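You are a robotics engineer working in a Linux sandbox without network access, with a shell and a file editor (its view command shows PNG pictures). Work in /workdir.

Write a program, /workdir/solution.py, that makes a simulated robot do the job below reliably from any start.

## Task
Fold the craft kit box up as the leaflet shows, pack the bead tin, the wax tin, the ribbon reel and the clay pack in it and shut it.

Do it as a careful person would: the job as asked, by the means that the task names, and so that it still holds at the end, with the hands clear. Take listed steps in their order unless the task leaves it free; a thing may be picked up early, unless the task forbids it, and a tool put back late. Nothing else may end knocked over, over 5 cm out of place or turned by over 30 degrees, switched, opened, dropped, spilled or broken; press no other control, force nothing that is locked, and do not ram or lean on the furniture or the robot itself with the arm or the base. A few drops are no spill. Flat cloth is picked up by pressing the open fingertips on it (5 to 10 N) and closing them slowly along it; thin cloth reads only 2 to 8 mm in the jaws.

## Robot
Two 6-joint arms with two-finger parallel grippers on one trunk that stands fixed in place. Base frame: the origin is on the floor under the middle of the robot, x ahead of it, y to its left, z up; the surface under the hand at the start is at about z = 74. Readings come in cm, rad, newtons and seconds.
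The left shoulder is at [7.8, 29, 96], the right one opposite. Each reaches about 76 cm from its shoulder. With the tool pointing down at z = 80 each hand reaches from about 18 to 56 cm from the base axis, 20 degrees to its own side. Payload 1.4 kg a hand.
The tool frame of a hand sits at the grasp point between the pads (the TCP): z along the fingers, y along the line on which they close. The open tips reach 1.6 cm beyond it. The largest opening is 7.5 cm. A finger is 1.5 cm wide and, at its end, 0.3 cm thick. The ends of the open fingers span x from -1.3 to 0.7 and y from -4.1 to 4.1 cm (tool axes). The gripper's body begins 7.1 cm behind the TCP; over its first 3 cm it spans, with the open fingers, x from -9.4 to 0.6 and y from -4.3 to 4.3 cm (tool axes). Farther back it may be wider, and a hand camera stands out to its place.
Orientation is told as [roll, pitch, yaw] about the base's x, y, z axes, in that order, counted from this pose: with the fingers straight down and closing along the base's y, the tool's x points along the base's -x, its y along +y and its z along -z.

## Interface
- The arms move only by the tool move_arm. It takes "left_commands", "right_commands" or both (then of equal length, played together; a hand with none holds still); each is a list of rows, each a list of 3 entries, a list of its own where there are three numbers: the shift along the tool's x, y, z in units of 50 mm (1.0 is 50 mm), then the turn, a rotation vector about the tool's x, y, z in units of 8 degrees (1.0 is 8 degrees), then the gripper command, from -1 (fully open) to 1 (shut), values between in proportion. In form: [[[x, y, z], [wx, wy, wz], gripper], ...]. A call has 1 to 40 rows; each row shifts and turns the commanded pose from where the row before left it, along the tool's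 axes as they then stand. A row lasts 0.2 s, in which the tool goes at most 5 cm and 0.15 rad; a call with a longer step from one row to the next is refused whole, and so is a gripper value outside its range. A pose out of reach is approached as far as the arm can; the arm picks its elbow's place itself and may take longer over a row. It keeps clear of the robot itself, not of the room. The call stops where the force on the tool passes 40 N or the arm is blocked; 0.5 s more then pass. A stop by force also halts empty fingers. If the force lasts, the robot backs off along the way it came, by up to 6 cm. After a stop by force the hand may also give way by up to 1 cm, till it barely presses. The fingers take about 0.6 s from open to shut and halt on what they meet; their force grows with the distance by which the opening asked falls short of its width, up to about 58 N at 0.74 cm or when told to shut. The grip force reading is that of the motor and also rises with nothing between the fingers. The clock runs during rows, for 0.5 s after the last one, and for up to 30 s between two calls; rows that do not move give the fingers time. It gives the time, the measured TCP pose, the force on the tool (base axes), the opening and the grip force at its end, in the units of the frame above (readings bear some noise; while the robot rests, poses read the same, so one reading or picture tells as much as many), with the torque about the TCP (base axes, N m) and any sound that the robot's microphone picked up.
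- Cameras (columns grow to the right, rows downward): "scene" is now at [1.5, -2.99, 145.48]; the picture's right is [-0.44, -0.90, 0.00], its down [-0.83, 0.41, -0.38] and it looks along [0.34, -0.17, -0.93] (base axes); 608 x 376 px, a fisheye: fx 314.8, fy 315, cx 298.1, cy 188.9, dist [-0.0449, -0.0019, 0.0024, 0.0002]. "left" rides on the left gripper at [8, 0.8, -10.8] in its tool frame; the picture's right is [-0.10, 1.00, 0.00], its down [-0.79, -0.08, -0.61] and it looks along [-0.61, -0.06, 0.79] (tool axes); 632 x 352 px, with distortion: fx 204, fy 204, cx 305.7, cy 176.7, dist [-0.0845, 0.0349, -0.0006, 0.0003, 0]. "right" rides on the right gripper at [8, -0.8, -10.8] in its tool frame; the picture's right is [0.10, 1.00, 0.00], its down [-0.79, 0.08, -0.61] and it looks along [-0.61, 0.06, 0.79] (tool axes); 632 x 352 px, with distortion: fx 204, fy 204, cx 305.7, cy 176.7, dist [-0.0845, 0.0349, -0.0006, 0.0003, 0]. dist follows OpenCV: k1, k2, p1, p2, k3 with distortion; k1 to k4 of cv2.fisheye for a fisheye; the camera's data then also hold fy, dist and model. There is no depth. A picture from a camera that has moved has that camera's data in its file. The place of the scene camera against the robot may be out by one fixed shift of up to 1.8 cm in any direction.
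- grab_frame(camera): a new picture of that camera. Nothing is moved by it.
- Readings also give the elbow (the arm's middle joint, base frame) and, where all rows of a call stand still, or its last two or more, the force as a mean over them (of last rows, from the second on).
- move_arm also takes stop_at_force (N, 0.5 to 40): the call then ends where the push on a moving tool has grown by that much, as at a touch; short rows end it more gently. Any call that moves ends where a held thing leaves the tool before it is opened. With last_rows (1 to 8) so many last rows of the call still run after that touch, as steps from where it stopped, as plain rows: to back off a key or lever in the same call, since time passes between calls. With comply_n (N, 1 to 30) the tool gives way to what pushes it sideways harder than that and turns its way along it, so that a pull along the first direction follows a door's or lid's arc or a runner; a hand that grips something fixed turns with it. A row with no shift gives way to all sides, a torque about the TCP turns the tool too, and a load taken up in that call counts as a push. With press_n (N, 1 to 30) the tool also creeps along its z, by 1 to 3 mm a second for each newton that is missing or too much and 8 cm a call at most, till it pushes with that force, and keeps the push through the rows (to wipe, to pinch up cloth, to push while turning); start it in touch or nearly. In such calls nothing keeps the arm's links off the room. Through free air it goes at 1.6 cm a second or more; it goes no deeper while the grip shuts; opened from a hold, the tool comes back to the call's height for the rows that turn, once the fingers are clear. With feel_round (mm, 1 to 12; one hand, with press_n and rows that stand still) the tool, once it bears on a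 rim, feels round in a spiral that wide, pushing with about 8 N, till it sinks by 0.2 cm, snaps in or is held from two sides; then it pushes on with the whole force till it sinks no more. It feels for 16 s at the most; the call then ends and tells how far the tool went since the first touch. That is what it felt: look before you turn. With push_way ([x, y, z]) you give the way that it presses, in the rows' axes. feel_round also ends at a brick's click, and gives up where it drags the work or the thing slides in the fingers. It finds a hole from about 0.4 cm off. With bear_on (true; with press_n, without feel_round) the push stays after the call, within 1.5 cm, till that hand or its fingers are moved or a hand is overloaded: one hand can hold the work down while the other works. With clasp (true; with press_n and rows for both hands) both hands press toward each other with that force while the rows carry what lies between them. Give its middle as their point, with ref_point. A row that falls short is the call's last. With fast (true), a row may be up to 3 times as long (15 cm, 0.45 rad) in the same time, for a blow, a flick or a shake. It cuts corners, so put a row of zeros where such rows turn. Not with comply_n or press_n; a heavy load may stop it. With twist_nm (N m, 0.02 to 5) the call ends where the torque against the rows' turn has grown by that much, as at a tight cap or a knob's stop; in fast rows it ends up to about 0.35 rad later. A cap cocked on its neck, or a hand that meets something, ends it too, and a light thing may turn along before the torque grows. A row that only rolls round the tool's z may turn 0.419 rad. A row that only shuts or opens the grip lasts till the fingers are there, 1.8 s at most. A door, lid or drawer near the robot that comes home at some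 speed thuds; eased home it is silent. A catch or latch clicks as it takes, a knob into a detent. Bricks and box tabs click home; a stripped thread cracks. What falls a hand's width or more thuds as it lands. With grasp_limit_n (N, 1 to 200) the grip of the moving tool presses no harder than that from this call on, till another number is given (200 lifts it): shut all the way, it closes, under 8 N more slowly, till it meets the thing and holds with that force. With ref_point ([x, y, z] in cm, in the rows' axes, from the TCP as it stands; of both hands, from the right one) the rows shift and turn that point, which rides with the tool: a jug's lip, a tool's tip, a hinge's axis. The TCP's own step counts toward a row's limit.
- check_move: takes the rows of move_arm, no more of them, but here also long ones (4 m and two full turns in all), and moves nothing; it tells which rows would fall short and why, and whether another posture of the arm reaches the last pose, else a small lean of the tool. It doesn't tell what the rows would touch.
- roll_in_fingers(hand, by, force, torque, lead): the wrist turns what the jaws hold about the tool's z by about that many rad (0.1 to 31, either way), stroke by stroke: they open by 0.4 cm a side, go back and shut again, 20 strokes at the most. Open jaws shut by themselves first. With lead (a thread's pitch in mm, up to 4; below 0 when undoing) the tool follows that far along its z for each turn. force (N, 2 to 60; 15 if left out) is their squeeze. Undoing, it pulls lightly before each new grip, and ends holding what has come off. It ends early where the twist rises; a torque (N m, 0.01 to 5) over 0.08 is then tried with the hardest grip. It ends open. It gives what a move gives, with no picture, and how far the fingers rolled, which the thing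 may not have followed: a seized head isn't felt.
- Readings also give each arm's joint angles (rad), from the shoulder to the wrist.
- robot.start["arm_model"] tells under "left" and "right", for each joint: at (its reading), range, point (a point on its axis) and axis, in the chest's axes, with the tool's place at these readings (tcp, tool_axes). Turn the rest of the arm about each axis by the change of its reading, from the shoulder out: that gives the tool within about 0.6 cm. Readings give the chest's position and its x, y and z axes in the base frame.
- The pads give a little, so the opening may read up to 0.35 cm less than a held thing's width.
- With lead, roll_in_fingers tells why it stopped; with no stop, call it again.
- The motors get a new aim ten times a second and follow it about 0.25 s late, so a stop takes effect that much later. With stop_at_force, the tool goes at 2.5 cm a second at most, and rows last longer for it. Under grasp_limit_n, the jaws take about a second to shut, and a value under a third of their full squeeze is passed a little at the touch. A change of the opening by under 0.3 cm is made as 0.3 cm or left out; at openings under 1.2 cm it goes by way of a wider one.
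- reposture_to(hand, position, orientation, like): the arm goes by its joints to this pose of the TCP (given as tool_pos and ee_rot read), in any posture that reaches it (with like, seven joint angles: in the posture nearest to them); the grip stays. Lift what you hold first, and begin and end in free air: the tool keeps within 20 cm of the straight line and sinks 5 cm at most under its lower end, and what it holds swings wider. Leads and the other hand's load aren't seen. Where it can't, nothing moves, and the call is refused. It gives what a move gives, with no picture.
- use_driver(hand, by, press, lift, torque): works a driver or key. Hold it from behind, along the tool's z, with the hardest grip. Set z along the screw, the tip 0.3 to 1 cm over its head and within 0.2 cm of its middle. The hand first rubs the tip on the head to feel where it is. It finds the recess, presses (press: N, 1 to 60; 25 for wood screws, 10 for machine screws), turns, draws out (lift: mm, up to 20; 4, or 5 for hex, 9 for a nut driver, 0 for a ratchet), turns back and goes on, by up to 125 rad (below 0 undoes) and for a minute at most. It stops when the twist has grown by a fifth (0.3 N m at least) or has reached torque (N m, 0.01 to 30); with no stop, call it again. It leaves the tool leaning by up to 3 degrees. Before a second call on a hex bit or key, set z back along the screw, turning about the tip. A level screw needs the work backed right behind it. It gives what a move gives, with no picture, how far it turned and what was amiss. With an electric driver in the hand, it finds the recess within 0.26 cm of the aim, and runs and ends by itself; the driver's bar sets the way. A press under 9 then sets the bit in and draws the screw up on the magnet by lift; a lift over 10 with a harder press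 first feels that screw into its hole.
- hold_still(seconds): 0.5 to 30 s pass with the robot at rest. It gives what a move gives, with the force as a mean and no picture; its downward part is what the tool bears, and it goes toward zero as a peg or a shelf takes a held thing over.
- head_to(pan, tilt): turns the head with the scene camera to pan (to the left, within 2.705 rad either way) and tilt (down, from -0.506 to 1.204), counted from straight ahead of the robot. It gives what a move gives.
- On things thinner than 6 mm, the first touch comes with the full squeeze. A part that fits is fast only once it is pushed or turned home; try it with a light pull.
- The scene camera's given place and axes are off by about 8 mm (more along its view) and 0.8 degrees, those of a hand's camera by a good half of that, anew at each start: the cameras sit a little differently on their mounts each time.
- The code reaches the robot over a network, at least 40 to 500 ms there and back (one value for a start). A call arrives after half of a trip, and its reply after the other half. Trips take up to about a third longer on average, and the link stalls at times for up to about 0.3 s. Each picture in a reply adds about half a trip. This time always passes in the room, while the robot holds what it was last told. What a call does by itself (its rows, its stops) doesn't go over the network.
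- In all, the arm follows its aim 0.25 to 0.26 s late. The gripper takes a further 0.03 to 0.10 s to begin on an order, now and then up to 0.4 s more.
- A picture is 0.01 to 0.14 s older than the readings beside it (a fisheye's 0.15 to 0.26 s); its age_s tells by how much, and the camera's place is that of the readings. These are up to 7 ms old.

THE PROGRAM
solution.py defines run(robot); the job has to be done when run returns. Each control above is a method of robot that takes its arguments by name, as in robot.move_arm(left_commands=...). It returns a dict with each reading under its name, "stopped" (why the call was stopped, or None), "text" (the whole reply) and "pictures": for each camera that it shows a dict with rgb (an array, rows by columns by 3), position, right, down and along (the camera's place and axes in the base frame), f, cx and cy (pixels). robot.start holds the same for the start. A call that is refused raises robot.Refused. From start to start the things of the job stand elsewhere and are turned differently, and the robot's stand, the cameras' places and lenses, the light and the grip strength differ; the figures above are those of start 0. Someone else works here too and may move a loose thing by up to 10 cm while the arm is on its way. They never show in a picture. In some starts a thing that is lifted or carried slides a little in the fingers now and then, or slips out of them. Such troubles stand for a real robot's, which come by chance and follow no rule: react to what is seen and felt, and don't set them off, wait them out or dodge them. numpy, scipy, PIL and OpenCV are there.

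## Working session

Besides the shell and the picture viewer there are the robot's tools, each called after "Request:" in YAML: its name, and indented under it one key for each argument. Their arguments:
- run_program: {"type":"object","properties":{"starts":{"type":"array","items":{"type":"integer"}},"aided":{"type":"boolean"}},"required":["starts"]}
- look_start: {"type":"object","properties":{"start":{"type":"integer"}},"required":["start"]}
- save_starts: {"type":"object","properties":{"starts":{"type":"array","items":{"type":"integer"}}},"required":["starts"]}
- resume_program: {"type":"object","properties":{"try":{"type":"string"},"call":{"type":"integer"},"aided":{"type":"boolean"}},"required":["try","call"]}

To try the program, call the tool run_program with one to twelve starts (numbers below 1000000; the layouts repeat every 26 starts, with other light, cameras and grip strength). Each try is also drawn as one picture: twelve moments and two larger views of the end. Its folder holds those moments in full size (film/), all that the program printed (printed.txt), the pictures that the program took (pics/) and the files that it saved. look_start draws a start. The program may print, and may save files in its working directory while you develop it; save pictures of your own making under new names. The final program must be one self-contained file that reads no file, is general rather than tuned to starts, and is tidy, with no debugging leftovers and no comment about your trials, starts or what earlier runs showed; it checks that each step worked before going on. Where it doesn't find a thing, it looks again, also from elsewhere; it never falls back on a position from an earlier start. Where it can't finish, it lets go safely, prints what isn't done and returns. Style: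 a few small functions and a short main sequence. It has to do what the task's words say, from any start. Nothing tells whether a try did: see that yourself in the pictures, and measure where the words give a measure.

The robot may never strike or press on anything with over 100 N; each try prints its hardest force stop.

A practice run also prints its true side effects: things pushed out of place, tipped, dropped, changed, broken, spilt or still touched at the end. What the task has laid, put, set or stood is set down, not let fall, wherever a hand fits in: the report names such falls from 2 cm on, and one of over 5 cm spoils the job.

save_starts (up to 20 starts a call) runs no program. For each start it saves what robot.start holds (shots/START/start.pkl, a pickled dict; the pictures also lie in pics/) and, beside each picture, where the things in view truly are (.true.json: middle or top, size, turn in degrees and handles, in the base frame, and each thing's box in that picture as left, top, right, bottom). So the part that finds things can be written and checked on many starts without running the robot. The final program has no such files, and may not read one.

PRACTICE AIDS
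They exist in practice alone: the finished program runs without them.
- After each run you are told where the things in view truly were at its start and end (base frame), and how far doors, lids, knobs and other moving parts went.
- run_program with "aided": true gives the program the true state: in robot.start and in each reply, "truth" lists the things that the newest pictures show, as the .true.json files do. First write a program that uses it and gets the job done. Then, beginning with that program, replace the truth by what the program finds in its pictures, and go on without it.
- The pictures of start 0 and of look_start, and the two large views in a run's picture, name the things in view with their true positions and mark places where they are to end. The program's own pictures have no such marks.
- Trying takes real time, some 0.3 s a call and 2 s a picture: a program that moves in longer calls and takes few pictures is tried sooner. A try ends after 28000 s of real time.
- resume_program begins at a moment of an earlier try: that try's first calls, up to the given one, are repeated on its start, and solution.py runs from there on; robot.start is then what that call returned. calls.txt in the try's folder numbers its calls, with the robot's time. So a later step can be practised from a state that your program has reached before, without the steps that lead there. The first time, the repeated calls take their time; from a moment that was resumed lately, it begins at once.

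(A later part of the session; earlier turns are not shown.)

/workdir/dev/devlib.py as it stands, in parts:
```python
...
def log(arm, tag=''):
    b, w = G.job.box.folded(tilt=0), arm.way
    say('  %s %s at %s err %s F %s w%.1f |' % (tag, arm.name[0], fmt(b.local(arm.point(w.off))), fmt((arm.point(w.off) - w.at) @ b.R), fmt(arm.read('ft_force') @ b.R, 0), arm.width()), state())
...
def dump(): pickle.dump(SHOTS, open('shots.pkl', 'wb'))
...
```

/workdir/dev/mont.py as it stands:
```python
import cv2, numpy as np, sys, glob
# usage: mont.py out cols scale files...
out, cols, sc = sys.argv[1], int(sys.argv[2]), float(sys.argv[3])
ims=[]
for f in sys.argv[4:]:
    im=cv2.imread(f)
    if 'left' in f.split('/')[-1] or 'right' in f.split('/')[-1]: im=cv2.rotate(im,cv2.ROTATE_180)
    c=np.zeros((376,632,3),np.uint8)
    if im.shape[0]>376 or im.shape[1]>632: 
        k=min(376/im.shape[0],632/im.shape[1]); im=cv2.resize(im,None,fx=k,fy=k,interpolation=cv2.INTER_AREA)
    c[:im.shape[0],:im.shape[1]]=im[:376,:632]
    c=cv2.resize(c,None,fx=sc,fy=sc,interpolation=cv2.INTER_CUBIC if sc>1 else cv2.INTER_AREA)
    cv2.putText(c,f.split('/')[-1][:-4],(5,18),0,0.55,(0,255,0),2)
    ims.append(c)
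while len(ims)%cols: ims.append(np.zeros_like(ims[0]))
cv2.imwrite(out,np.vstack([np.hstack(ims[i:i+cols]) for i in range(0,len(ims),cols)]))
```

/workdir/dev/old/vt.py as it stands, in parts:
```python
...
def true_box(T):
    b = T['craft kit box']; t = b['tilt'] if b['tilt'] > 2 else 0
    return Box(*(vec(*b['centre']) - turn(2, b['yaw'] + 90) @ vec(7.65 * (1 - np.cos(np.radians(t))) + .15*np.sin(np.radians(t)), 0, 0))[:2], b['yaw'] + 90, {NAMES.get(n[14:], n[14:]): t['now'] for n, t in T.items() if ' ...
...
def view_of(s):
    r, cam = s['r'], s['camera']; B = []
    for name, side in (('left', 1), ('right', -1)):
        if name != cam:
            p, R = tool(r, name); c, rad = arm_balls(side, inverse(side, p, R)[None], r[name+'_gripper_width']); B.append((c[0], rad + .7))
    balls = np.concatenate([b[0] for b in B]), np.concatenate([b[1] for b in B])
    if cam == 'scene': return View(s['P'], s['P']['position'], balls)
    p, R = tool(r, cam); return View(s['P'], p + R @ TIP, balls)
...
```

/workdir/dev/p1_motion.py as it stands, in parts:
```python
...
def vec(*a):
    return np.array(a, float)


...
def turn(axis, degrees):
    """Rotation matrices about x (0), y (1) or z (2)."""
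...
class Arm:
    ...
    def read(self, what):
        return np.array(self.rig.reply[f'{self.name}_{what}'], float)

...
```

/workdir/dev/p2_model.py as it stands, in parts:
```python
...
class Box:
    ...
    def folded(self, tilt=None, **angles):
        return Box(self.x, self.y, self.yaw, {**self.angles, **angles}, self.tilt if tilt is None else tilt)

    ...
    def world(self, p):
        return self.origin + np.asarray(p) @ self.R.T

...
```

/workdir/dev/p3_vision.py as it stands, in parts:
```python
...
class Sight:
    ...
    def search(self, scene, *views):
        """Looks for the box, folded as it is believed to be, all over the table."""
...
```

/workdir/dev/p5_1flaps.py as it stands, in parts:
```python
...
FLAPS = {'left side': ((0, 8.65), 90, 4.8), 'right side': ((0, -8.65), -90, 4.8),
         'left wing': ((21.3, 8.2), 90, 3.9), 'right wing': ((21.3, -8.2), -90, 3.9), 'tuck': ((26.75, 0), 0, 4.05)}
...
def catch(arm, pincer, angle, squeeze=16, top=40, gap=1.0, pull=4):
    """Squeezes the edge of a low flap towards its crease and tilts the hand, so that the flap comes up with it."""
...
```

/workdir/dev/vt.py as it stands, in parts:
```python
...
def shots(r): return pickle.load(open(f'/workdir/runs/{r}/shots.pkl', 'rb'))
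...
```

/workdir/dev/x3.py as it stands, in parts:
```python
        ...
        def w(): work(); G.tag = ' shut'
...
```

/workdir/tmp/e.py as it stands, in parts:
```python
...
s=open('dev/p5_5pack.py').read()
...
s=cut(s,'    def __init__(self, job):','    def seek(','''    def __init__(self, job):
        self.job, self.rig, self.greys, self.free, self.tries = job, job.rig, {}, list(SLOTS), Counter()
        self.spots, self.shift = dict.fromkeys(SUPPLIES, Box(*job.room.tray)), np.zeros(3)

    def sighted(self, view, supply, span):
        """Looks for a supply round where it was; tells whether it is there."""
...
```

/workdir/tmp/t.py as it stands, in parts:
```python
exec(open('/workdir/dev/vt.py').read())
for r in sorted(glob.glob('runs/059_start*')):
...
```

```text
truly, at the start (base frame, cm): craft kit box middle [39.7, 16.0, 74.1], turned -31.0 degrees; bead tin middle [58.8, -4.1, 75.3], turned -17.0 degrees; craft kit box inside top [39.7, 16.2, 74.3], turned -31.0 degrees; wax tin middle [68.0, -6.9, 75.3], turned -17.0 degrees; ribbon reel middle [61.6, 5.1, 75.3], turned -17.0 degrees; clay pack middle [70.8, 2.2, 75.3], turned -17.0 degrees; craft kit box left side middle [30.1, 21.7, 74.1], turned to 0.0 degrees (shut 90.0, open 0.0); craft kit box left back ear middle [35.3, 30.3, 74.1], turned to 0.0 degrees (shut 90.0, open 0.0); craft kit box back wall middle [44.8, 24.7, 74.1], turned to -0.0 degrees (shut 90.0, open 0.0); craft kit box left front ear middle [24.9, 12.9, 74.1], turned to -0.0 degrees (shut 90.0, open 0.0); craft kit box inner wall middle [31.7, 2.7, 74.1], turned to 0.0 degrees (shut 90.0, open 0.0); craft kit box front wall middle [34.5, 7.4, 74.1], turned to -0.0 degrees (shut 90.0, open 0.0); craft kit box left lid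 wing middle [41.3, 38.3, 74.1], turned to 0.0 degrees (shut 90.0, open 0.0); craft kit box lid middle [49.7, 32.9, 74.1], turned to 0.0 degrees (shut 90.0, open 0.0); craft kit box wall top middle [33.1, 5.0, 74.1], turned to -0.0 degrees (shut 90.0, open 0.0); craft kit box right side middle [49.2, 10.3, 74.1], turned to 0.0 degrees (shut 90.0, open 0.0)
truly, at the end (base frame, cm): craft kit box middle [25.6, 18.3, 74.1], turned -79.0 degrees; bead tin middle [59.1, -4.1, 75.3], turned -17.0 degrees; craft kit box inside top [25.8, 18.4, 74.3], turned -79.0 degrees; wax tin middle [68.3, -6.9, 75.3], turned -17.0 degrees; ribbon reel middle [61.9, 5.1, 75.3], turned -17.0 degrees; clay pack middle [71.1, 2.3, 75.3], turned -17.0 degrees; craft kit box left lid wing middle [42.1, 30.2, 80.3], turned to 80.3 degrees (shut 90.0, open 0.0); craft kit box lid middle [44.1, 21.9, 78.5], turned to -1.1 degrees (shut 90.0, open 0.0); craft kit box left back ear middle [31.6, 25.5, 76.5], turned to 90.6 degrees (shut 90.0, open 0.0); craft kit box lid flap middle [52.4, 23.6, 81.8], turned to 0.5 degrees (shut 90.0, open 0.0); craft kit box back wall middle [35.3, 20.2, 75.1], turned to 22.1 degrees (shut 90.0, open 0.0); craft kit box left side middle [24.0, 26.8, 76.6], turned to 91.5 degrees (shut 90.0, open 0.0); craft kit box right back ear middle [34.1, 14.0, 76.5], turned to 86.8 degrees (shut 90.0, open 0.0); craft kit box right lid wing middle [46.3, 12.2, 78.7], turned to 0.6 degrees (shut 90.0, open 0.0); craft kit box right side middle [27.3, 9.9, 76.6], turned to 91.3 degrees (shut 90.0, open 0.0); craft kit box wall top middle [18.4, 16.9, 79.0], turned to 87.0 degrees (shut 90.0, open 0.0)
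truly, parts that move: craft kit box left side turns from 90 (shut) to 0 (open) degrees: 0 at the start, 0 to 144.7 on the way, 91.5 at the end; craft kit box left back ear turns from 90 (shut) to 0 (open) degrees: 0 at the start, -19.8 to 170.7 on the way, 90.6 at the end; craft kit box back wall turns from 90 (shut) to 0 (open) degrees: -0 at the start, -1.1 to 31.2 on the way, 22.1 at the end; craft kit box left front ear turns from 90 (shut) to 0 (open) degrees: -0 at the start, -19.8 to 171.3 on the way, 89.6 at the end; craft kit box inner wall turns from 90 (shut) to 0 (open) degrees: 0 at the start, 0 to 111.7 on the way, 92.1 at the end; craft kit box front wall turns from 90 (shut) to 0 (open) degrees: -0 at the start, -0 to 91 on the way, 89.4 at the end; craft kit box left lid wing turns from 90 (shut) to 0 (open) degrees: 0 at the start, 0 to 153.1 on the way, 80.3 at the end; craft kit box lid turns from 90 (shut) to 0 (open) degrees: 0 at the start, -1.4 to 4.1 on the way, -1.1 at the end

start 21: the program ran to its end; ended at 1422 s after 633 calls; force stops 1, the hardest at 40 N; side effects: none; picture: runs/060_start21/film.png
truly, at the start (base frame, cm): craft kit box middle [42.5, 20.7, 74.1], turned -52.0 degrees; bead tin middle [57.6, 2.5, 75.3], turned -137.0 degrees; craft kit box inside top [42.6, 20.8, 74.3], turned -52.0 degrees; wax tin middle [50.5, -4.0, 75.3], turned -137.0 degrees; ribbon reel middle [64.0, -4.6, 75.3], turned -137.0 degrees; clay pack middle [57.0, -11.1, 75.3], turned -137.0 degrees; craft kit box wall top middle [32.4, 12.8, 74.1], turned to -0.0 degrees (shut 90.0, open 0.0); craft kit box front wall middle [34.6, 14.4, 74.1], turned to -0.0 degrees (shut 90.0, open 0.0); craft kit box inner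 wall middle [30.3, 11.1, 74.1], turned to 0.0 degrees (shut 90.0, open 0.0); craft kit box left front ear middle [27.6, 23.0, 74.1], turned to -0.0 degrees (shut 90.0, open 0.0); craft kit box left side middle [35.7, 29.4, 74.1], turned to 0.0 degrees (shut 90.0, open 0.0); craft kit box right front ear middle [41.3, 5.7, 74.1], turned to -0.0 degrees (shut 90.0, open 0.0); craft kit box right side middle [49.3, 12.0, 74.1], turned to 0.0 degrees (shut 90.0, open 0.0); craft kit box back wall middle [50.4, 26.9, 74.1], turned to -0.0 degrees (shut 90.0, open 0.0); craft kit box left back ear middle [43.6, 35.5, 74.1], turned to 0.0 degrees (shut 90.0, open 0.0); supplies tray middle [57.3, -4.3, 74.5], turned -137.0 degrees
truly, at the end (base frame, cm): craft kit box middle [34.9, 9.0, 74.1], turned -10.0 degrees; craft kit box inside top [34.9, 9.2, 74.3], turned -10.0 degrees; craft kit box left back ear middle [30.3, 17.3, 76.5], turned to 89.4 degrees (shut 90.0, open 0.0); craft kit box back wall middle [36.3, 16.7, 76.6], turned to 87.5 degrees (shut 90.0, open 0.0); craft kit box lid middle [35.0, 9.7, 78.7], turned to 94.4 degrees (shut 90.0, open 0.0); craft kit box left lid wing middle [27.0, 10.9, 76.9], turned to 94.3 degrees (shut 90.0, open 0.0); craft kit box left side middle [26.4, 10.5, 76.6], turned to 90.1 degrees (shut 90.0, open 0.0); craft kit box wall top middle [33.6, 1.8, 79.0], turned to 85.5 degrees (shut 90.0, open 0.0); craft kit box right side middle [43.4, 7.5, 76.6], turned to 89.7 degrees (shut 90.0, open 0.0); craft kit box lid flap middle [33.7, 2.6, 76.5], turned to 85.3 degrees (shut 90.0, open 0.0); craft kit box inner wall middle [33.7, 2.2, 76.6], turned to 93.6 degrees (shut 90.0, open 0.0); craft kit box front wall middle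 [33.5, 1.5, 76.6], turned to 89.4 degrees (shut 90.0, open 0.0); box folding leaflet middle [22.7, 60.9, 87.3], turned -47.0 degrees; supplies tray middle [57.3, -4.3, 74.5], turned -137.0 degrees
truly, parts that move: craft kit box wall top turns from 90 (shut) to 0 (open) degrees: -0 at the start, -0 to 93.6 on the way, 85.5 at the end; craft kit box front wall turns from 90 (shut) to 0 (open) degrees: -0 at the start, -0 to 90.7 on the way, 89.4 at the end; craft kit box inner wall turns from 90 (shut) to 0 (open) degrees: 0 at the start, 0 to 103.5 on the way, 93.6 at the end; craft kit box left front ear turns from 90 (shut) to 0 (open) degrees: -0 at the start, -9.6 to 152.8 on the way, 89.6 at the end; craft kit box left side turns from 90 (shut) to 0 (open) degrees: 0 at the start, 0 to 140.1 on the way, 90.1 at the end; craft kit box right front ear turns from 90 (shut) to 0 (open) degrees: -0 at the start, -17.3 to 155.2 on the way, 89.6 at the end; craft kit box right side turns from 90 (shut) to 0 (open) degrees: 0 at the start, 0 to 144.6 on the way, 89.7 at the end; craft kit box back wall turns from 90 (shut) to 0 (open) degrees: -0 at the start, -0.9 to 90.5 on the way, 87.5 at the end

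start 22: the program ran to its end; ended at 1692 s after 716 calls; force stops 0; side effects: none; picture: runs/060_start22/film.png
truly, at the start (base frame, cm): craft kit box middle [33.2, 11.0, 74.1], turned -85.0 degrees; bead tin middle [41.5, -21.8, 75.3], turned -50.0 degrees; craft kit box inside top [33.4, 11.0, 74.3], turned -85.0 degrees; wax tin middle [47.6, -29.1, 75.3], turned -50.0 degrees; ribbon reel middle [48.8, -15.6, 75.3], turned -50.0 degrees; clay pack middle [55.0, -23.0, 75.3], turned -50.0 degrees; craft kit box front wall middle [23.2, 10.2, 74.1], turned to -0.0 degrees (shut 90.0, open 0.0); craft kit box wall top middle [20.4, 10.0, 74.1], turned to -0.0 degrees (shut 90.0, open 0.0); craft kit box right front ear middle [23.9, -0.8, 74.1], turned to -0.0 degrees (shut 90.0, open 0.0); craft kit box inner wall middle [17.8, 9.8, 74.1], turned to 0.0 degrees (shut 90.0, open 0.0); craft kit box right side middle [34.1, 0.0, 74.1], turned to 0.0 degrees (shut 90.0, open 0.0); supplies tray middle [48.2, -22.4, 74.5], turned -50.0 degrees; craft kit box left front ear middle [22.1, 21.2, 74.1], turned to -0.0 degrees (shut 90.0, open 0.0); craft kit box left side middle [32.3, 22.1, 74.1], turned to 0.0 degrees (shut 90.0, open 0.0); craft kit box back wall middle [43.3, 11.8, 74.1], turned to -0.0 degrees (shut 90.0, open 0.0); craft kit box right back ear middle [44.1, 0.8, 74.1], turned to 0.0 degrees (shut 90.0, open 0.0)
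truly, at the end (base frame, cm): craft kit box inside top [31.4, -6.3, 74.3], turned -3.0 degrees; craft kit box wall top middle [31.1, -13.8, 79.0], turned to 81.0 degrees (shut 90.0, open 0.0); craft kit box front wall middle [31.0, -14.2, 76.6], turned to 89.5 degrees (shut 90.0, open 0.0); craft kit box inner wall middle [31.1, -13.5, 76.7], turned to 98.0 degrees (shut 90.0, open 0.0); craft kit box lid flap middle [31.1, -13.0, 76.6], turned to 85.8 degrees (shut 90.0, open 0.0); craft kit box lid middle [31.5, -5.8, 78.8], turned to 93.9 degrees (shut 90.0, open 0.0); craft kit box left lid wing middle [23.2, -5.6, 76.9], turned to 89.1 degrees (shut 90.0, open 0.0); craft kit box left side middle [22.8, -6.1, 76.6], turned to 89.7 degrees (shut 90.0, open 0.0); supplies tray middle [48.2, -22.7, 74.5], turned -50.0 degrees; craft kit box right side middle [40.1, -6.9, 76.6], turned to 89.7 degrees (shut 90.0, open 0.0); craft kit box back wall middle [31.8, 1.3, 76.6], turned to 87.5 degrees (shut 90.0, open 0.0); box folding leaflet middle [55.6, 49.7, 87.3], turned -97.0 degrees
truly, parts that move: craft kit box front wall turns from 90 (shut) to 0 (open) degrees: -0 at the start, -1.2 to 91.3 on the way, 89.5 at the end; craft kit box wall top turns from 90 (shut) to 0 (open) degrees: -0 at the start, -0 to 81.3 on the way, 81 at the end; craft kit box right front ear turns from 90 (shut) to 0 (open) degrees: -0 at the start, -17.9 to 160.9 on the way, 89.6 at the end; craft kit box inner wall turns from 90 (shut) to 0 (open) degrees: 0 at the start, 0 to 112.4 on the way, 98 at the end; craft kit box right side turns from 90 (shut) to 0 (open) degrees: 0 at the start, 0 to 144.6 on the way, 89.7 at the end; craft kit box left front ear turns from 90 (shut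) to 0 (open) degrees: -0 at the start, -12.3 to 156.9 on the way, 89.6 at the end; craft kit box left side turns from 90 (shut) to 0 (open) degrees: 0 at the start, 0 to 141.6 on the way, 89.7 at the end; craft kit box back wall turns from 90 (shut) to 0 (open) degrees: -0 at the start, -1 to 90.5 on the way, 87.5 at the end
```

```bash
cd /workdir; for s in 11 18 1; do echo "#### $s"; awk '/== front/{p=1} p' runs/060_start$s/log.txt | grep -v "   look" | cut -c1-200 | head -60; cat runs/060_start$s/printed.txt | tail -3; done
```

```text
#### 11
== front c329 t649 real 1116
   slide l0 50,11,11 31,33,-79 31,33,-78
 tip c344 t690 #67 [30.5 32.3 y-79] B26 LS90
== back c344 t690 real 1169
 catch c355 t716 #69 [30.7 32.4 y-79] B23
 catch c366 t745 #71 [31.1 32.4 y-79] 
 catch c377 t774 #73 [31.5 32.5 y-79] 
 catch c388 t802 #75 [31.9 32.6 y-78] 
 catch c399 t831 #77 [32.3 32.7 y-78] 
 catch c410 t860 #79 [32.8 32.8 y-78] 
 catch c421 t888 #81 [33.2 32.9 y-78] B21
 catch c432 t917 #83 [33.6 33.0 y-78] 
   slide l0 34,33,-78 31,30,-78 31,30,-76
 catch c450 t957 #87 [31.8 30.4 y-76] 
 catch c461 t986 #89 [32.3 30.6 y-76] 
 catch c472 t1015 #91 [32.7 30.6 y-76] 
 catch c483 t1043 #93 [33.2 30.7 y-75] 
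FAILED the left wing is not up
last [33.2 30.7 y-75] 
end real 1644
#### 18
== front c291 t587 real 1026
   slide l6 52,10,17 31,27,-63 31,27,-63
   slide l2 31,27,-63 34,27,-83 35,28,-83
 tip c312 t631 #69 [34.5 27.6 y-83] B31
== back c312 t631 real 1089
   slide l4 34,28,-83 31,33,-83 31,32,-83
 catch c330 t669 #73 [31.5 32.6 y-82] B27
 catch c341 t697 #75 [31.6 32.6 y-82] 
 catch c352 t724 #77 [31.8 32.7 y-83] 
 catch c363 t753 #79 [32.0 32.9 y-84] 
 catch c374 t781 #81 [32.2 33.1 y-84] 
 catch c385 t808 #83 [32.5 33.2 y-85] 
 catch c396 t836 #85 [32.9 33.4 y-85] 
 catch c407 t864 #87 [33.3 33.6 y-86] 
 catch c418 t892 #89 [33.7 33.9 y-86] B26
 catch c429 t920 #91 [34.1 34.2 y-87] 
 catch c440 t948 #93 [34.4 34.5 y-88] 
 catch c451 t976 #95 [34.7 34.7 y-88] 
FAILED the left wing is not up
last [34.7 34.7 y-88] 
end real 1558
#### 1
== front c317 t680 real 1096
   slide l0 35,-1,111 34,12,61 34,12,61
   plans l26:(-1,87,(10,20,30,45,60,80,88,60,40
 tip c332 t724 #72 [33.8 12.5 y61] B30
== back c332 t724 real 1153
   slide l2 33,12,61 25,21,21 26,20,20
 catch c350 t765 #76 [26.1 20.0 y23 t7] B1 rw26
 catch c361 t795 #78 [26.4 19.6 y23 t4] B5 rw77
   HALTED c364 the box is not seen
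   HALTED c369 the box is not seen
   HALTED c370 the box is not seen
   HALTED c371 the box is not seen
   HALTED c372 the box is not seen
   HALTED c373 the box is not seen
   HALTED c374 the box is not seen
   HALTED c375 the box is not seen
   HALTED c376 the box is not seen
   HALTED c377 the box is not seen
FAILED the right wing is not up
last [26.4 19.6 y23 t3] 
end real 1322
```

```bash
cd /workdir; for s in 14 17 20; do echo "#### $s"; awk '/== front/{p=1} p' runs/060_start$s/log.txt | grep -v "   look" | cut -c1-200 | head -40; done; awk '$1>=345 && $1<=366' runs/060_start11/moves.txt | cut -c1-200
```

```text
#### 14
== front c336 t855 real 1300
   slide l0 37,-2,109 37,-3,79 37,-3,79
   plans l18:(1,87,(10,20,30,45,60,72,80,60,32)
 tip c351 t898 #78 [36.3 -2.3 y80] B27 LS91 rbe90
== back c351 t898 real 1356
   slide l0 37,-2,80 37,-3,90 37,-3,91
   TEXT 361 left hand out of reach, approached as far as the arm can: row 15 (row 15: the arm would meet the robot's body; short by 0.8 cm and 0.035 rad)
   HALTED c361 a pose is out of rea
   TEXT 369 left hand out of reach, approached as far as the arm can: row 15 (row 15: the arm would meet the robot's body; short by 0.8 cm and 0.035 rad)
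   HALTED c369 a pose is out of rea
   TEXT 377 left hand out of reach, approached as far as the arm can: row 15 (row 15: the arm would meet the robot's body; short by 0.7 cm and 0.017 rad)
   HALTED c377 a pose is out of rea
   TEXT 385 left hand out of reach, approached as far as the arm can: row 15 (row 15: the arm would meet the robot's body; short by 0.7 cm and 0.017 rad)
   HALTED c385 a pose is out of rea
   TEXT 393 left hand out of reach, approached as far as the arm can: row 14 (row 14: the arm would meet the robot's body; short by 0.9 cm and 0.035 rad)
   HALTED c393 a pose is out of rea
   TEXT 401 left hand out of reach, approached as far as the arm can: row 14 (row 14: the arm would meet the robot's body; short by 0.8 cm and 0.035 rad)
   HALTED c401 a pose is out of rea
   TEXT 409 left hand out of reach, approached as far as the arm can: row 14 (row 14: the arm would meet the robot's body; short by 0.7 cm and 0.017 rad)
   HALTED c409 a pose is out of rea
   TEXT 417 left hand out of reach, approached as far as the arm can: row 14 (row 14: the arm would meet the robot's body; short by 0.6 cm and 0.017 rad)
   HALTED c417 a pose is out of rea
   TEXT 425 left hand out of reach, approached as far as the arm can: row 14 (row 14: the arm would meet the robot's body; short by 0.7 cm and 0.017 rad)
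   HALTED c425 a pose is out of rea
   TEXT 433 left hand out of reach, approached as far as the arm can: row 14 (row 14: the arm would meet the robot's body; short by 0.6 cm and 0.017 rad)
   HALTED c433 a pose is out of rea
   TEXT 441 left hand out of reach, approached as far as the arm can: row 14 (row 14: the arm would meet the robot's body; short by 0.6 cm and 0.017 rad)
   HALTED c441 a pose is out of rea
   TEXT 449 left hand out of reach, approached as far as the arm can: row 14 (row 14: the arm would meet the robot's body; short by 0.6 cm and 0.017 rad)
   HALTED c449 a pose is out of rea
FAILED the left wing is not up
last [36.7 -2.7 y89] B21
end real 1637
#### 17
== front c358 t845 real 1327
   slide l0 45,12,-57 46,21,-97 45,21,-97
 tip c373 t890 #76 [45.4 20.8 y-98] B31
== back c373 t890 real 1387
   slide l2 45,21,-98 34,30,-58 34,30,-59
 catch c391 t936 #80 [34.3 29.5 y-57] B26 rw23
 catch c402 t969 #82 [34.0 29.4 y-58] rw71
 overfold c411 t996 #84 [34.0 29.3 y-57] B24 rw92
   slide l0 33,29,-57 31,33,-77 31,33,-76
 catch c429 t1044 #88 [31.7 32.9 y-77] 
 catch c440 t1077 #90 [31.6 33.0 y-77] 
 catch c451 t1108 #92 [31.6 33.1 y-77] 
 catch c462 t1138 #94 [31.5 33.3 y-78] 
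 catch c473 t1171 #96 [31.5 33.5 y-78] 
 catch c484 t1201 #98 [31.4 33.7 y-79] 
 catch c495 t1231 #100 [31.4 33.8 y-79] 
 catch c506 t1262 #102 [31.4 34.0 y-80] 
 catch c517 t1292 #104 [31.4 34.2 y-80] 
 catch c528 t1323 #106 [31.4 34.3 y-80] 
 catch c539 t1354 #108 [31.4 34.3 y-81] 
 catch c550 t1384 #110 [31.5 34.3 y-81] 
FAILED the left wing is not up
last [31.5 34.3 y-81] 
end real 2000
#### 20
== front c310 t677 real 1142
   slide r0 43,-5,116 40,6,96 40,5,95
   plans l18:(1,87,(10,20,30,45,60,72,80,60,32)
 tip c325 t722 #69 [39.6 6.4 y96] B27 LS91 rbe87
   plans l18:(1,87,(10,20,30,45,60,72,80,60,32)
 tip c332 t741 #71 [39.5 7.1 y96] 
== back c332 t741 real 1225
   slide l17 40,7,94 25,12,14 26,11,14
 catch c350 t789 #75 [26.0 11.4 y15] B23 RS91
 catch c361 t818 #77 [26.0 12.1 y14] 
 catch c372 t848 #79 [26.0 12.8 y13] 
 catch c383 t877 #81 [25.9 13.6 y13] 
 catch c394 t906 #83 [25.9 14.2 y12] 
 catch c405 t935 #85 [25.9 14.9 y12] 
 catch c416 t965 #87 [25.9 15.5 y12] 
 catch c427 t994 #89 [25.8 16.0 y12] 
 catch c438 t1023 #91 [25.8 16.6 y11] 
 catch c449 t1052 #93 [25.8 17.2 y11] 
   STOP 455 stopped in row 6 (left hand): the held thing left the tool; the commanded pose is now the measured one
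   HALTED c455 stopped in row 6 (le
 catch c471 t1112 #97 [25.6 18.3 y11] lw80
FAILED the left wing is not up
last [25.6 18.3 y11] 
end real 1720
345 l rows 8 t693.5 at 39.2,15.6,84.3 miss -0.4,-0.2,0.0 lead 0.3,0.2,-0.3 2 deg want 0,0,0 F -2,1,0 w7.5/7.5 g0 [30.5 32.3 y-79] 
347 l rows 15 t697.4 at 40.8,12.1,74.1 miss 0.4,-0.3,-0.2 lead -0.2,-1.3,-7.2 5 deg want 0,0,-24 F -2,1,26 w7.5/7.5 g0 [30.5 32.4 y-79 t23] B0
348 l rows 4 t703.6 at 40.4,12.1,74.1 miss 0.1,-0.4,-0.2 lead 0.2,-1.2,-7.2 5 deg want 0,0,-24 F -2,0,25 w5.9/4.9 g14 [30.7 32.4 y-79 t23] 
349 l rows 22 t708.6 at 40.0,12.3,73.8 miss -1.1,-0.4,-0.5 lead -6.8,1.3,-6.8 17 deg want -4,-1,-24 F 3,1,24 w4.0/4.0 g0 [30.7 32.4 y-79 t23] lw0
350 l rows 6 t710.4 at 39.8,12.2,73.6 miss -1.3,-0.4,-0.7 lead -7.2,1.2,-6.9 19 deg want -4,-1,-24 F 1,-0,26 w0.0/0.0 g0 [30.8 32.4 y-79 t23] 
351 l rows 3 t711.6 at 41.0,12.4,74.4 miss -0.1,-0.2,0.1 lead -2.7,0.4,-4.0 9 deg want 0,0,-12 F -2,-1,13 w2.5/2.6 g0 [30.8 32.4 y-79 t23] 
352 l rows 12 t714.7 at 41.1,12.4,74.4 miss 0.0,-0.2,0.1 lead -1.9,0.2,-3.8 6 deg want 0,0,-12 F -1,1,12 w7.4/7.5 g0 [30.8 32.4 y-79 t23] 
353 l rows 8 t716.9 at 40.1,16.7,84.7 miss -0.2,0.1,-0.1 lead -0.4,0.3,0.4 1 deg want 0,0,0 F 2,-2,0 w7.5/7.5 g0 [30.7 32.4 y-79] B23
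356 l rows 5 t721.8 at 39.9,15.2,84.0 miss -0.0,0.0,0.0 lead -0.0,0.1,-0.4 1 deg want 0,0,0 F -2,1,-1 w7.5/7.5 g0 [30.7 32.4 y-79] 
358 l rows 15 t725.8 at 40.7,12.0,74.1 miss 0.2,-0.3,-0.2 lead -0.1,-1.4,-7.3 6 deg want 0,0,-24 F -3,1,26 w7.4/7.5 g0 [30.8 32.3 y-79 t22] B0
359 l rows 4 t732.0 at 40.6,12.0,74.1 miss 0.1,-0.3,-0.2 lead 0.1,-1.4,-7.3 6 deg want 0,0,-24 F -1,0,26 w6.0/4.9 g11 [31.1 32.4 y-79 t22] 
360 l rows 22 t737.1 at 40.2,12.1,73.8 miss -1.1,-0.3,-0.5 lead -7.0,1.3,-6.9 17 deg want -4,-1,-24 F 3,0,25 w4.0/4.1 g0 [31.1 32.4 y-79 t22] 
361 l rows 6 t738.9 at 40.0,12.1,73.7 miss -1.3,-0.3,-0.6 lead -7.4,1.2,-7.1 20 deg want -4,-1,-24 F 3,0,26 w0.1/0.0 g0 [31.1 32.4 y-79 t22] 
362 l rows 3 t740.1 at 41.2,12.3,74.4 miss -0.1,-0.1,0.1 lead -2.7,0.4,-4.1 9 deg want 0,0,-12 F -2,-0,14 w2.6/2.6 g0 [31.1 32.4 y-79 t22] 
363 l rows 12 t743.2 at 41.3,12.3,74.3 miss 0.0,-0.2,0.0 lead -1.9,0.1,-3.9 6 deg want 0,0,-12 F -1,-0,13 w7.4/7.5 g0 [31.1 32.4 y-79 t22] 
364 l rows 8 t745.5 at 40.3,16.5,84.5 miss -0.2,0.1,-0.2 lead -0.4,0.3,0.6 1 deg want 0,0,0 F 1,-2,-0 w7.5/7.5 g0 [31.1 32.4 y-79] B22
```

```bash
cd /workdir; python3 dev/mont.py tmp/m.png 2 1 runs/060_start11/look068*.jpg runs/060_start11/look069*.jpg runs/060_start18/look072*.jpg; ls runs/060_start11/look068* runs/060_start11/look069* runs/060_start18/look072*
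```

```text
runs/060_start11/look068l.jpg
runs/060_start11/look069l.jpg
runs/060_start11/look069s.jpg
runs/060_start18/look072l.jpg
```

View /workdir/tmp/m.png

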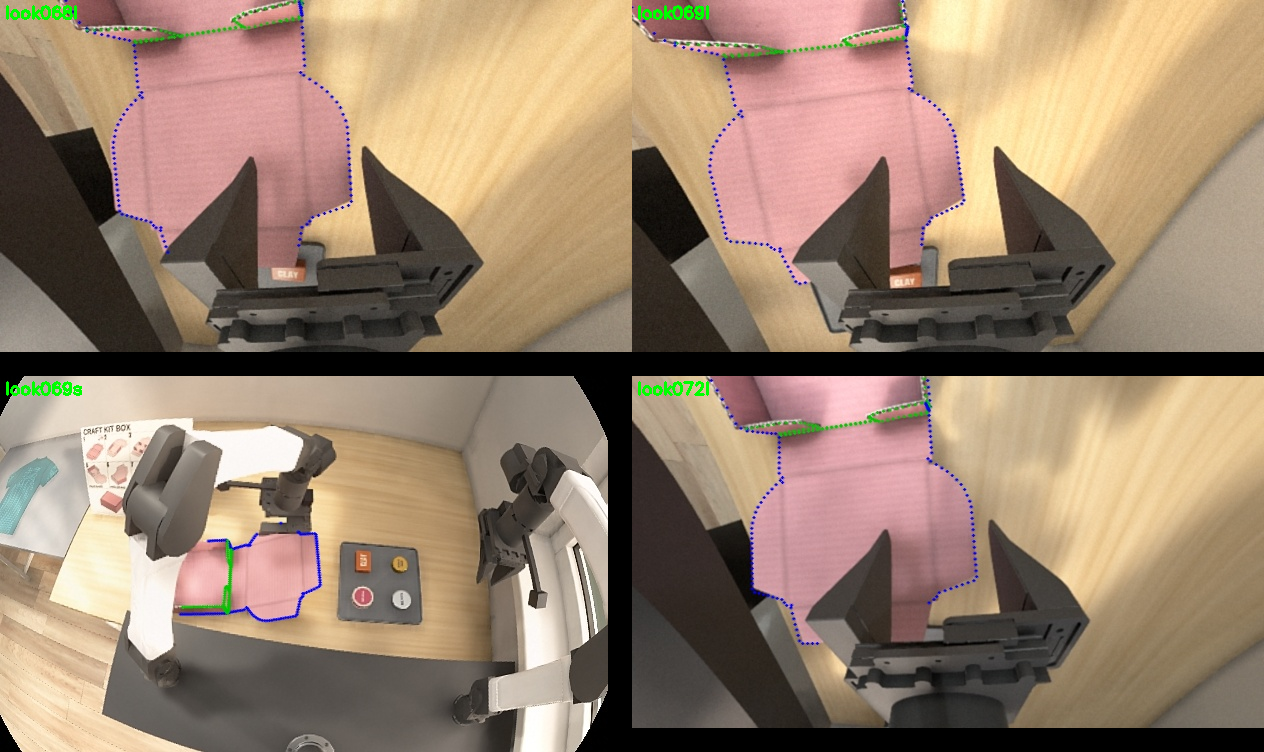

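```bash
cd /workdir; cat > tmp/c1.py <<'EOF'
exec(open('/workdir/dev/vt.py').read())
import re
rows=[]
for r in sorted(sum([glob.glob('runs/%s_start*'%n) for n in sys.argv[1:]],[])):
    S=shots(r[5:]); t=open(r+'/log.txt').read(); M={}
    for l in open(r+'/moves.txt'): M[int(l.split()[0])]=l
    for c,n in re.findall(r'catch c(\d+) t\d+ #(\d+)',t):
        c,n=int(c),int(n); s,p=S[n],S[n-1]
        if len(p['views'])!=1: continue
        v=p['views'][0]; side=1 if v[0]=='left' else -1
        if v[0]=='scene': continue
        b0,b1=true_box(p['T']),true_box(s['T']); z=-side*v[3][5]; y=v[1]['right']; eye=v[1]['position']
        tip=v[2][5]+z*18; b=b0.folded(0,back=0)
        flap=min(FLAPS,key=lambda f:np.linalg.norm((b.world(vec(*FLAPS[f][0],0))-tip)[:2]))
        out=b.R@turn(2,FLAPS[flap][1])[:,0]; flip=int(np.sign(y@out)); along=np.cross(Z,out)
        at=b.world(vec(*FLAPS[flap][0],0)); rad=at[:2]-(6,30*side); rel=(np.degrees(np.arctan2(out[1],out[0])-np.arctan2(rad[1],rad[0]))+180)%360-180
        camdir=np.sign((eye-tip)@along); slant=np.degrees(np.arcsin(z@along))*-camdir
        ms=[M[k] for k in range(p['cp']['n'],c) if k in M and 'want' in M[k]]
        i=[k for k,m in enumerate(ms) if 'want 0,0,-24' in m.replace('-0,','0,')]
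        if len(i)<2: continue
        g=lambda m,key: re.search(key+r' ?(\S+)',m).group(1)
        miss=vec(*g(ms[i[0]],'miss').split(',')); 
        rows.append((r[5:8]+'_'+r[14:],flap,v[0][0],np.linalg.norm(rad),rel,flip,slant,b0.angles[flap],b1.angles[flap],miss@out,miss@along,miss[2],float(g(ms[i[1]],' w(?!a)').split('/')[0]),float(g(ms[i[1]],' g')),b0.angles['back']))
pickle.dump(rows,open('tmp/catch.pkl','wb'))
last=None
for x in sorted(rows,key=lambda x:(x[1][-4:],x[0],x[1])):
    if x[7]>8: continue
    key=(x[0],x[1],round(x[4]/10),x[8]>10)
    if key==last: print('.',end=''); continue
    last=key; print('\n%-7s %-10s %s r%2.0f rel%4.0f f%2d sl%3.0f  %2.0f>%2.0f miss %4.1f %4.1f %4.1f w%.1f g%2.0f'%x[:14],end='')
EOF
python3 tmp/c1.py 059 060
```

```text
059_1   left side  l r38 rel 104 f 1 sl  8   0>20 miss  0.4  1.4 -0.6 w6.4 g14
059_10  left side  l r39 rel  61 f 1 sl -1   0>14 miss -0.1  0.1  0.0 w6.2 g14
059_10  right side l r35 rel -91 f-1 sl -0   0>15 miss  0.4 -0.5  0.0 w6.2 g14
059_11  right side l r33 rel -70 f-1 sl  0   0>20 miss  0.3 -0.2  0.2 w6.0 g15
059_12  right side l r46 rel -45 f-1 sl  1   0>14 miss  0.3 -0.4 -0.2 w6.1 g14
059_13  right side l r39 rel -45 f-1 sl -9   0>16 miss  0.5  0.0 -0.2 w5.9 g11
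059_14  left side  l r28 rel-158 f 1 sl-20   0>15 miss  1.7 -0.3 -0.7 w5.6 g12
059_14  right side l r40 rel -37 f-1 sl-10   0>15 miss  0.2  0.1 -0.3 w6.2 g14
059_23  left side  l r47 rel  74 f 1 sl 14  -0> 0 miss  0.0  0.7 -0.5 w6.8 g10
059_23  left side  l r47 rel  74 f 1 sl 14   0>19 miss -0.1  0.5 -0.6 w6.6 g15
059_23  right side l r30 rel -66 f-1 sl  2   0>15 miss  0.1 -0.6  0.5 w6.0 g10
059_4   left side  l r32 rel  94 f 1 sl  6   0>22 miss  0.2  1.3 -0.2 w6.4 g15
059_4   right side l r38 rel -59 f-1 sl -2   0>19 miss  0.3 -0.3 -0.0 w6.3 g14
059_6   left side  l r31 rel 113 f 1 sl -1   0>17 miss  0.5  0.7 -0.2 w6.3 g11
059_6   right side l r36 rel -23 f-1 sl -9   0>16 miss  0.1  0.1 -0.2 w6.3 g14
059_7   right side l r34 rel -62 f-1 sl -2   0>22 miss  0.1 -0.5  0.1 w6.5 g13
059_8   left side  l r45 rel  60 f 1 sl -0   0>20 miss  0.1  0.2 -0.0 w6.4 g14
059_8   right side l r39 rel -94 f-1 sl  9   0>18 miss  0.4 -1.2 -0.3 w6.3 g13
059_9   left side  l r29 rel 101 f 1 sl -7   0>18 miss  0.3  0.9 -0.1 w6.2 g14
059_9   right side l r32 rel -75 f-1 sl -5   0>21 miss  0.0 -0.7 -0.1 w6.5 g13
060_1   left side  l r39 rel  94 f 1 sl -1   0>20 miss  0.5  0.6 -0.4 w6.5 g14
060_11  left side  l r32 rel  78 f 1 sl  9   0>20 miss  0.1  1.0 -0.2 w6.5 g15
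060_11  right side l r33 rel -70 f-1 sl  0   0>21 miss  0.3 -0.2  0.2 w6.1 g10
060_14  left side  l r28 rel-158 f 1 sl-20   0>15 miss  1.7 -0.3 -0.7 w5.4 g17
060_14  right side l r38 rel -59 f-1 sl 11   0>20 miss  0.0 -0.7 -0.2 w6.4 g13
060_15  left side  l r31 rel 110 f 1 sl  3   0>17 miss  0.3  0.7 -0.3 w6.4 g16
060_15  right side l r42 rel -42 f-1 sl -7   0>13 miss  0.0 -0.2 -0.4 w6.3 g10
060_16  left side  l r36 rel  66 f 1 sl  0   0>22 miss -0.0  0.2 -0.3 w6.5 g12
060_16  right side l r33 rel -82 f-1 sl -9   0>17 miss  0.4  0.0 -0.2 w6.2 g12
060_17  left side  l r34 rel 114 f 1 sl  1   0>17 miss  0.5  0.7 -0.5 w6.2 g13
060_17  right side l r45 rel -44 f-1 sl -8   0>12 miss  0.0  0.1 -0.2 w6.3 g13
060_18  right side l r33 rel -59 f-1 sl  1   0>22 miss -0.0 -0.3 -0.3 w6.8 g14
060_19  left side  l r43 rel  85 f 1 sl 18   0>16 miss -0.2  1.5 -0.5 w6.5 g12
060_19  right side l r45 rel -70 f-1 sl -2   0>17 miss  0.2 -0.2 -0.3 w6.3 g16
060_20  left side  l r28 rel 169 f-1 sl-19   0>14 miss  1.9  0.4 -0.6 w5.5 g14
060_20  right side l r42 rel -57 f-1 sl -2   0>21 miss  0.2 -0.4 -0.1 w6.3 g14
060_21  left side  l r36 rel 125 f 1 sl 12   0>17 miss  0.7  1.2 -0.6 w6.2 g15
060_21  right side l r39 rel -32 f-1 sl -8   0>16 miss  0.1  0.0 -0.3 w6.2 g11
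060_22  left side  l r34 rel 119 f 1 sl 12   0>16 miss  0.6  1.3 -0.6 w6.3 g13
060_22  right side l r39 rel -40 f-1 sl -8   0>18 miss  0.1  0.1 -0.1 w6.4 g12
060_9   left side  l r29 rel 101 f 1 sl -6   0>16 miss  0.3  0.9 -0.1 w6.1 g14
060_9   right side l r36 rel -75 f-1 sl  5   0>23 miss -0.4 -1.2 -0.3 w6.7 g13
059_10  tuck       l r42 rel -47 f-1 sl -1   0>24 miss -0.0 -0.2  0.1 w6.5 g13
059_13  tuck       l r42 rel -37 f-1 sl -9   1>14 miss  0.2  0.3  0.0 w5.6 g11
059_14  tuck       l r42 rel  73 f 1 sl  1   0>27 miss  0.0  0.3 -0.2 w6.7 g15
059_23  tuck       l r49 rel -22 f-1 sl -0   0>18 miss  0.2  0.1 -0.1 w6.6 g11
060_15  tuck       l r28 rel-139 f-1 sl  2   1>20 miss  1.5 -0.9 -0.5 w5.6 g11
060_16  tuck       l r41 rel -36 f-1 sl -8   0>26 miss -0.2  0.4 -0.1 w6.5 g12
060_21  tuck       l r43 rel  58 f 1 sl  3   5>26 miss -0.0  0.4 -0.3 w6.7 g14
060_22  tuck       l r45 rel  69 f 1 sl 13   0> 1 miss -0.6  0.8 -0.3 w6.9 g10.
060_22  tuck       l r51 rel  65 f 1 sl 13   1>26 miss -0.4  0.6 -0.4 w6.7 g10
059_1   right wing l r45 rel -64 f-1 sl  9   1>28 miss  0.2 -0.4 -0.0 w6.2 g12
059_10  left wing  l r47 rel  57 f 1 sl -2   1>32 miss -0.2  0.4 -0.1 w6.8 g14
059_10  right wing l r41 rel-109 f-1 sl  8   0> 1 miss  0.8 -1.1  0.1 w6.2 g14..
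059_10  right wing l r41 rel-105 f-1 sl 18   0>23 miss  0.8 -1.3 -0.2 w6.2 g12
059_12  left wing  l r52 rel  77 f 1 sl 13   1>24 miss  0.1  0.4 -0.2 w6.4 g15
059_13  left wing  l r40 rel  33 f 1 sl-18   1> 1 miss  0.3 -0.4  0.0 w5.8 g10
059_13  left wing  l r40 rel  33 f 1 sl-19   1>19 miss  0.3 -0.5 -0.0 w5.8 g12
059_13  right wing l r41 rel-104 f-1 sl 12   0>27 miss  0.3 -0.5  0.0 w6.8 g11
059_14  left wing  l r24 rel-163 f-1 sl  1   0> 0 miss  2.1 -0.3 -0.4 w5.0 g16
059_14  left wing  l r24 rel-163 f-1 sl  1   0>15 miss  1.8 -0.6 -0.4 w5.2 g15
059_23  right wing l r44 rel -98 f-1 sl 13   0>20 miss  0.4 -0.3 -0.3 w6.7 g14
059_4   left wing  l r44 rel  47 f 1 sl -2   1>21 miss  0.2 -0.1  0.0 w6.3 g10
059_6   left wing  l r29 rel-101 f-1 sl -1   1>16 miss  1.0 -0.8 -0.1 w5.6 g11
059_6   right wing l r37 rel  43 f 1 sl -2   1>28 miss -0.4  0.3 -0.1 w6.6 g13
059_7   left wing  l r39 rel  33 f 1 sl-20   1>25 miss  0.1 -0.6  0.1 w6.2 g12
059_8   right wing l r34 rel  28 f 1 sl-22   0>24 miss -0.1 -0.4 -0.2 w6.5 g14
060_1   right wing l r44 rel -56 f-1 sl -1   1>26 miss  0.3 -0.1  0.0 w6.2 g13
060_11  left wing  l r40 rel  36 f 1 sl-11   1> 0 miss  0.3 -0.4 -0.2 w5.9 g14....
060_11  left wing  l r42 rel  35 f 1 sl-12   0> 0 miss  0.3 -0.3 -0.2 w5.8 g12..
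060_11  left wing  l r43 rel  39 f 1 sl-11   0> 0 miss  0.3 -0.2 -0.2 w6.0 g12...
060_15  left wing  l r25 rel-168 f-1 sl  2   1>15 miss  2.0 -0.5 -0.6 w5.3 g12
060_15  right wing l r28 rel 103 f 1 sl  3   1>22 miss  0.5  0.9 -0.3 w6.0 g14
060_16  left wing  l r41 rel  34 f 1 sl-10   1>24 miss  0.1 -0.4 -0.2 w6.0 g14
060_16  right wing l r34 rel-117 f-1 sl 10   0> 0 miss  0.8 -0.9 -0.2 w6.2 g15..
060_16  right wing l r31 rel-123 f-1 sl  0   1>26 miss  0.5 -0.4 -0.0 w6.3 g10
060_17  left wing  l r42 rel  36 f 1 sl -8   0> 0 miss  0.6 -0.5 -0.3 w5.4 g13...
060_17  left wing  l r41 rel  35 f 1 sl -8   0> 0 miss  0.1 -0.4 -0.3 w5.3 g13.......
060_17  right wing l r40 rel-113 f-1 sl 13   1>23 miss  0.6 -0.6  0.2 w6.3 g15
060_18  left wing  l r40 rel  33 f 1 sl -9   1> 0 miss  0.2 -0.3 -0.2 w6.2 g14...........
060_20  left wing  l r39 rel 114 f 1 sl  8   1> 0 miss  0.9  0.9 -0.6 w6.0 g13.......
060_20  left wing  l r39 rel 104 f 1 sl  9   0> 0 miss  0.6  0.9 -0.2 w6.1 g14.
060_22  left wing  l r28 rel-170 f 1 sl-10   0>15 miss  2.3  0.2 -0.5 w5.1 g15
060_22  right wing l r41 rel  12 f 1 sl-18   1>18 miss -0.4 -0.6 -0.2 w6.1 g10
```

```bash
cd /workdir; awk '$1>=333 && $1<=372' runs/060_start1/moves.txt | cut -c1-200; ls runs/060_start1/film; grep "   look" runs/060_start1/log.txt | tail -12 | cut -c1-150; python3 dev/mont.py tmp/m.png 2 1 runs/060_start1/look076*.jpg runs/060_start1/look078*.jpg
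```

```text
333 l rows 6 t728.5 at 42.4,10.8,82.5 miss -0.0,0.2,0.2 lead -0.1,-0.1,-0.5 1 deg want 0,0,0 F -2,0,0 w4.0/4.0 g0 [33.8 12.5 y61] 
335 l rows 9 t732.0 at 42.3,9.8,76.5 miss 0.3,-0.0,0.0 lead 0.2,-0.4,-0.5 1 deg want 0,0,0 F -1,1,-0 w0.2/0.0 g55 [34.0 12.4 y61 t4] B25
336 l rows 17 t736.1 at 31.2,12.5,76.5 miss 1.2,-0.9,0.1 lead -1.2,0.9,0.1 3 deg want 0,0,0 F 4,-3,2 w0.2/0.0 g55 [26.6 19.6 y22] B29
337 l rows 8 t738.5 at 31.8,13.3,82.3 miss 0.2,-0.2,0.1 lead 0.3,0.3,0.8 1 deg want 0,0,0 F -0,-0,-1 w3.0/3.0 g0 [26.2 19.9 y21] 
340 l rows 7 t741.5 at 43.6,20.6,84.9 miss -0.2,0.0,0.1 lead 0.2,0.4,-0.5 1 deg want 0,0,0 F -2,1,-0 w7.5/7.5 g0 [26.2 19.9 y21] 
342 l rows 15 t745.7 at 47.8,21.7,74.3 miss 0.0,-0.3,0.0 lead -1.5,0.4,-7.7 2 deg want 0,0,-24 F 0,-0,28 w7.5/7.5 g0 [26.3 19.9 y21 t3] B0
343 l rows 4 t752.0 at 47.7,22.0,74.4 miss -0.1,-0.0,0.1 lead -1.4,0.1,-7.8 2 deg want 0,0,-24 F -2,0,27 w6.2/4.9 g13 [26.3 19.8 y21 t6] 
344 l rows 22 t757.1 at 47.7,21.5,74.3 miss -0.3,0.1,0.0 lead -6.0,4.5,-8.2 18 deg want -1,4,-24 F 1,-4,24 w4.7/4.2 g8 [26.3 19.8 y21 t6] rw58
345 l rows 6 t759.0 at 48.3,19.9,75.1 miss 0.3,-1.5,0.8 lead -7.1,6.5,-9.3 25 deg want -1,4,-24 F 1,-8,25 w4.0/0.0 g10 [26.2 19.9 y22 t7] rw49
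346 l rows 3 t760.8 at 48.3,20.2,74.8 miss 0.4,-1.2,0.5 lead -2.6,2.4,-4.2 11 deg want 0,0,-12 F 1,-0,14 w3.9/4.0 g0 [26.0 20.0 y23 t7] rw26
347 l rows 10 t763.6 at 48.4,20.2,74.7 miss 0.4,-1.1,0.4 lead -2.6,1.9,-4.6 9 deg want 0,0,-12 F -2,-1,14 w7.5/7.5 g0 [26.0 20.0 y23 t7] 
348 l rows 8 t765.9 at 44.1,20.1,84.4 miss 0.0,0.2,-0.3 lead -0.7,-0.1,0.7 1 deg want 0,0,0 F 2,-0,0 w7.5/7.5 g0 [26.1 20.0 y23 t7] 
351 l rows 5 t771.3 at 45.9,21.8,81.0 miss -0.1,0.1,-0.0 lead -0.1,-0.2,-0.4 1 deg want 0,0,0 F -2,1,0 w7.5/7.5 g0 [26.1 20.0 y23 t6] B2
353 l rows 13 t775.0 at 45.8,21.9,74.0 miss -0.2,0.0,-0.3 lead -1.8,-0.2,-7.2 3 deg want 0,0,-24 F -2,4,27 w7.5/7.5 g0 [26.1 20.0 y23 t8] B0
354 l rows 4 t781.3 at 45.8,21.9,74.0 miss -0.2,0.0,-0.3 lead -1.8,-0.2,-7.2 3 deg want 0,0,-24 F -0,3,28 w6.2/4.9 g12 [26.3 19.6 y23 t8] 
355 l rows 22 t786.5 at 45.7,22.3,73.9 miss -0.5,1.0,-0.4 lead -6.3,3.7,-7.5 17 deg want -2,4,-24 F 1,-3,26 w3.5/3.6 g0 [26.3 19.6 y23 t8] rw103
356 l rows 6 t788.4 at 45.8,22.0,74.0 miss -0.4,0.7,-0.3 lead -6.5,4.3,-7.6 21 deg want -2,4,-24 F 2,-0,25 w1.1/0.0 g20 [26.3 19.6 y23 t8] rw150
357 l rows 3 t789.6 at 46.2,21.3,74.5 miss 0.0,-0.0,0.2 lead -2.4,1.4,-3.7 9 deg want 0,0,-12 F -0,1,13 w2.6/2.6 g0 [26.3 19.6 y23 t8] rw111
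358 l rows 12 t792.7 at 46.3,21.2,74.4 miss 0.1,-0.1,0.1 lead -2.2,1.0,-3.9 7 deg want 0,0,-12 F -1,0,13 w7.5/7.5 g0 [26.3 19.6 y23 t8] rw77
359 l rows 8 t795.0 at 42.5,19.9,83.4 miss -0.1,-0.0,-0.3 lead -0.6,0.1,0.6 1 deg want 0,0,0 F 2,0,1 w7.5/7.5 g0 [26.4 19.6 y23 t4] B5
362 l rows 6 t800.6 at 46.1,21.3,81.0 miss -0.1,0.1,0.0 lead -0.1,-0.1,-0.5 1 deg want 0,0,0 F -3,0,0 w7.5/7.5 g0 [26.4 19.6 y23 t3] 
366 l rows 2 t803.6 at 47.5,17.8,81.0 miss 0.0,0.0,0.0 lead -0.0,-0.0,-0.0 0 deg want 0,0,0 F -1,0,1 w7.5/7.5 g0 [26.4 19.6 y23 t3] 
367 l rows 3 t804.9 at 47.8,17.8,85.9 miss 0.3,-0.0,-0.1 lead -0.2,-0.0,1.4 1 deg want 0,0,0 F 0,-0,-0 w7.5/7.5 g0 [26.4 19.6 y23 t3] 
368 l rows 11 t807.8 at 28.6,28.1,98.2 miss -0.4,0.1,0.2 lead -0.4,-0.0,-0.0 1 deg want 0,0,0 F 2,-0,1 w7.5/7.5 g0 [26.4 19.6 y23 t3] 
00_0s.png
01_80s.png
02_189s.png
03_292s.png
04_407s.png
05_515s.png
06_628s.png
07_725s.png
08_801s.png
09_810s.png
10_817s.png
11_825s.png
   look 87 s False 1.0,-0.1,2.0,27.6 {'T': '83/89', 'I': '97/89', 'B': '0/6'}
   look 88 s False 1.0,-0.1,2.0,27.6 {'T': '83/89', 'I': '97/89', 'B': '0/6'}
   look 89 s False 1.0,-0.1,2.0,27.6 {'T': '83/89', 'I': '97/89', 'B': '0/6'}
   look 90 s False 1.0,-0.1,2.0,27.6 {'T': '83/89', 'I': '97/89', 'B': '0/6'}
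   look 91 s False 1.0,-0.1,2.0,27.6 {'T': '83/89', 'I': '97/89', 'B': '0/6'}
   look 92 s False 1.0,-0.1,2.0,27.6 {'T': '83/89', 'I': '97/89', 'B': '0/6'}
   look 93 s False 1.0,-0.1,2.0,27.6 {'T': '83/89', 'I': '97/89', 'B': '0/6'}
   look 94 s False 1.0,-0.1,2.0,27.6 {'T': '83/89', 'I': '97/89', 'B': '0/6'}
   look 95 s False 1.0,-0.1,2.0,27.6 {'T': '83/89', 'I': '97/89', 'B': '0/6'}
   look 96 s False 0.7,-0.2,1.4,27.6 {'T': '83/89', 'I': '97/89', 'B': '0/6'}
   look 97 s False 0.7,-0.2,1.4,27.6 {'T': '83/89', 'I': '97/89', 'B': '0/6'}
   look 98 s False 1.0,-0.1,2.0,27.6 {'T': '83/89', 'I': '97/89', 'B': '0/6'}
```

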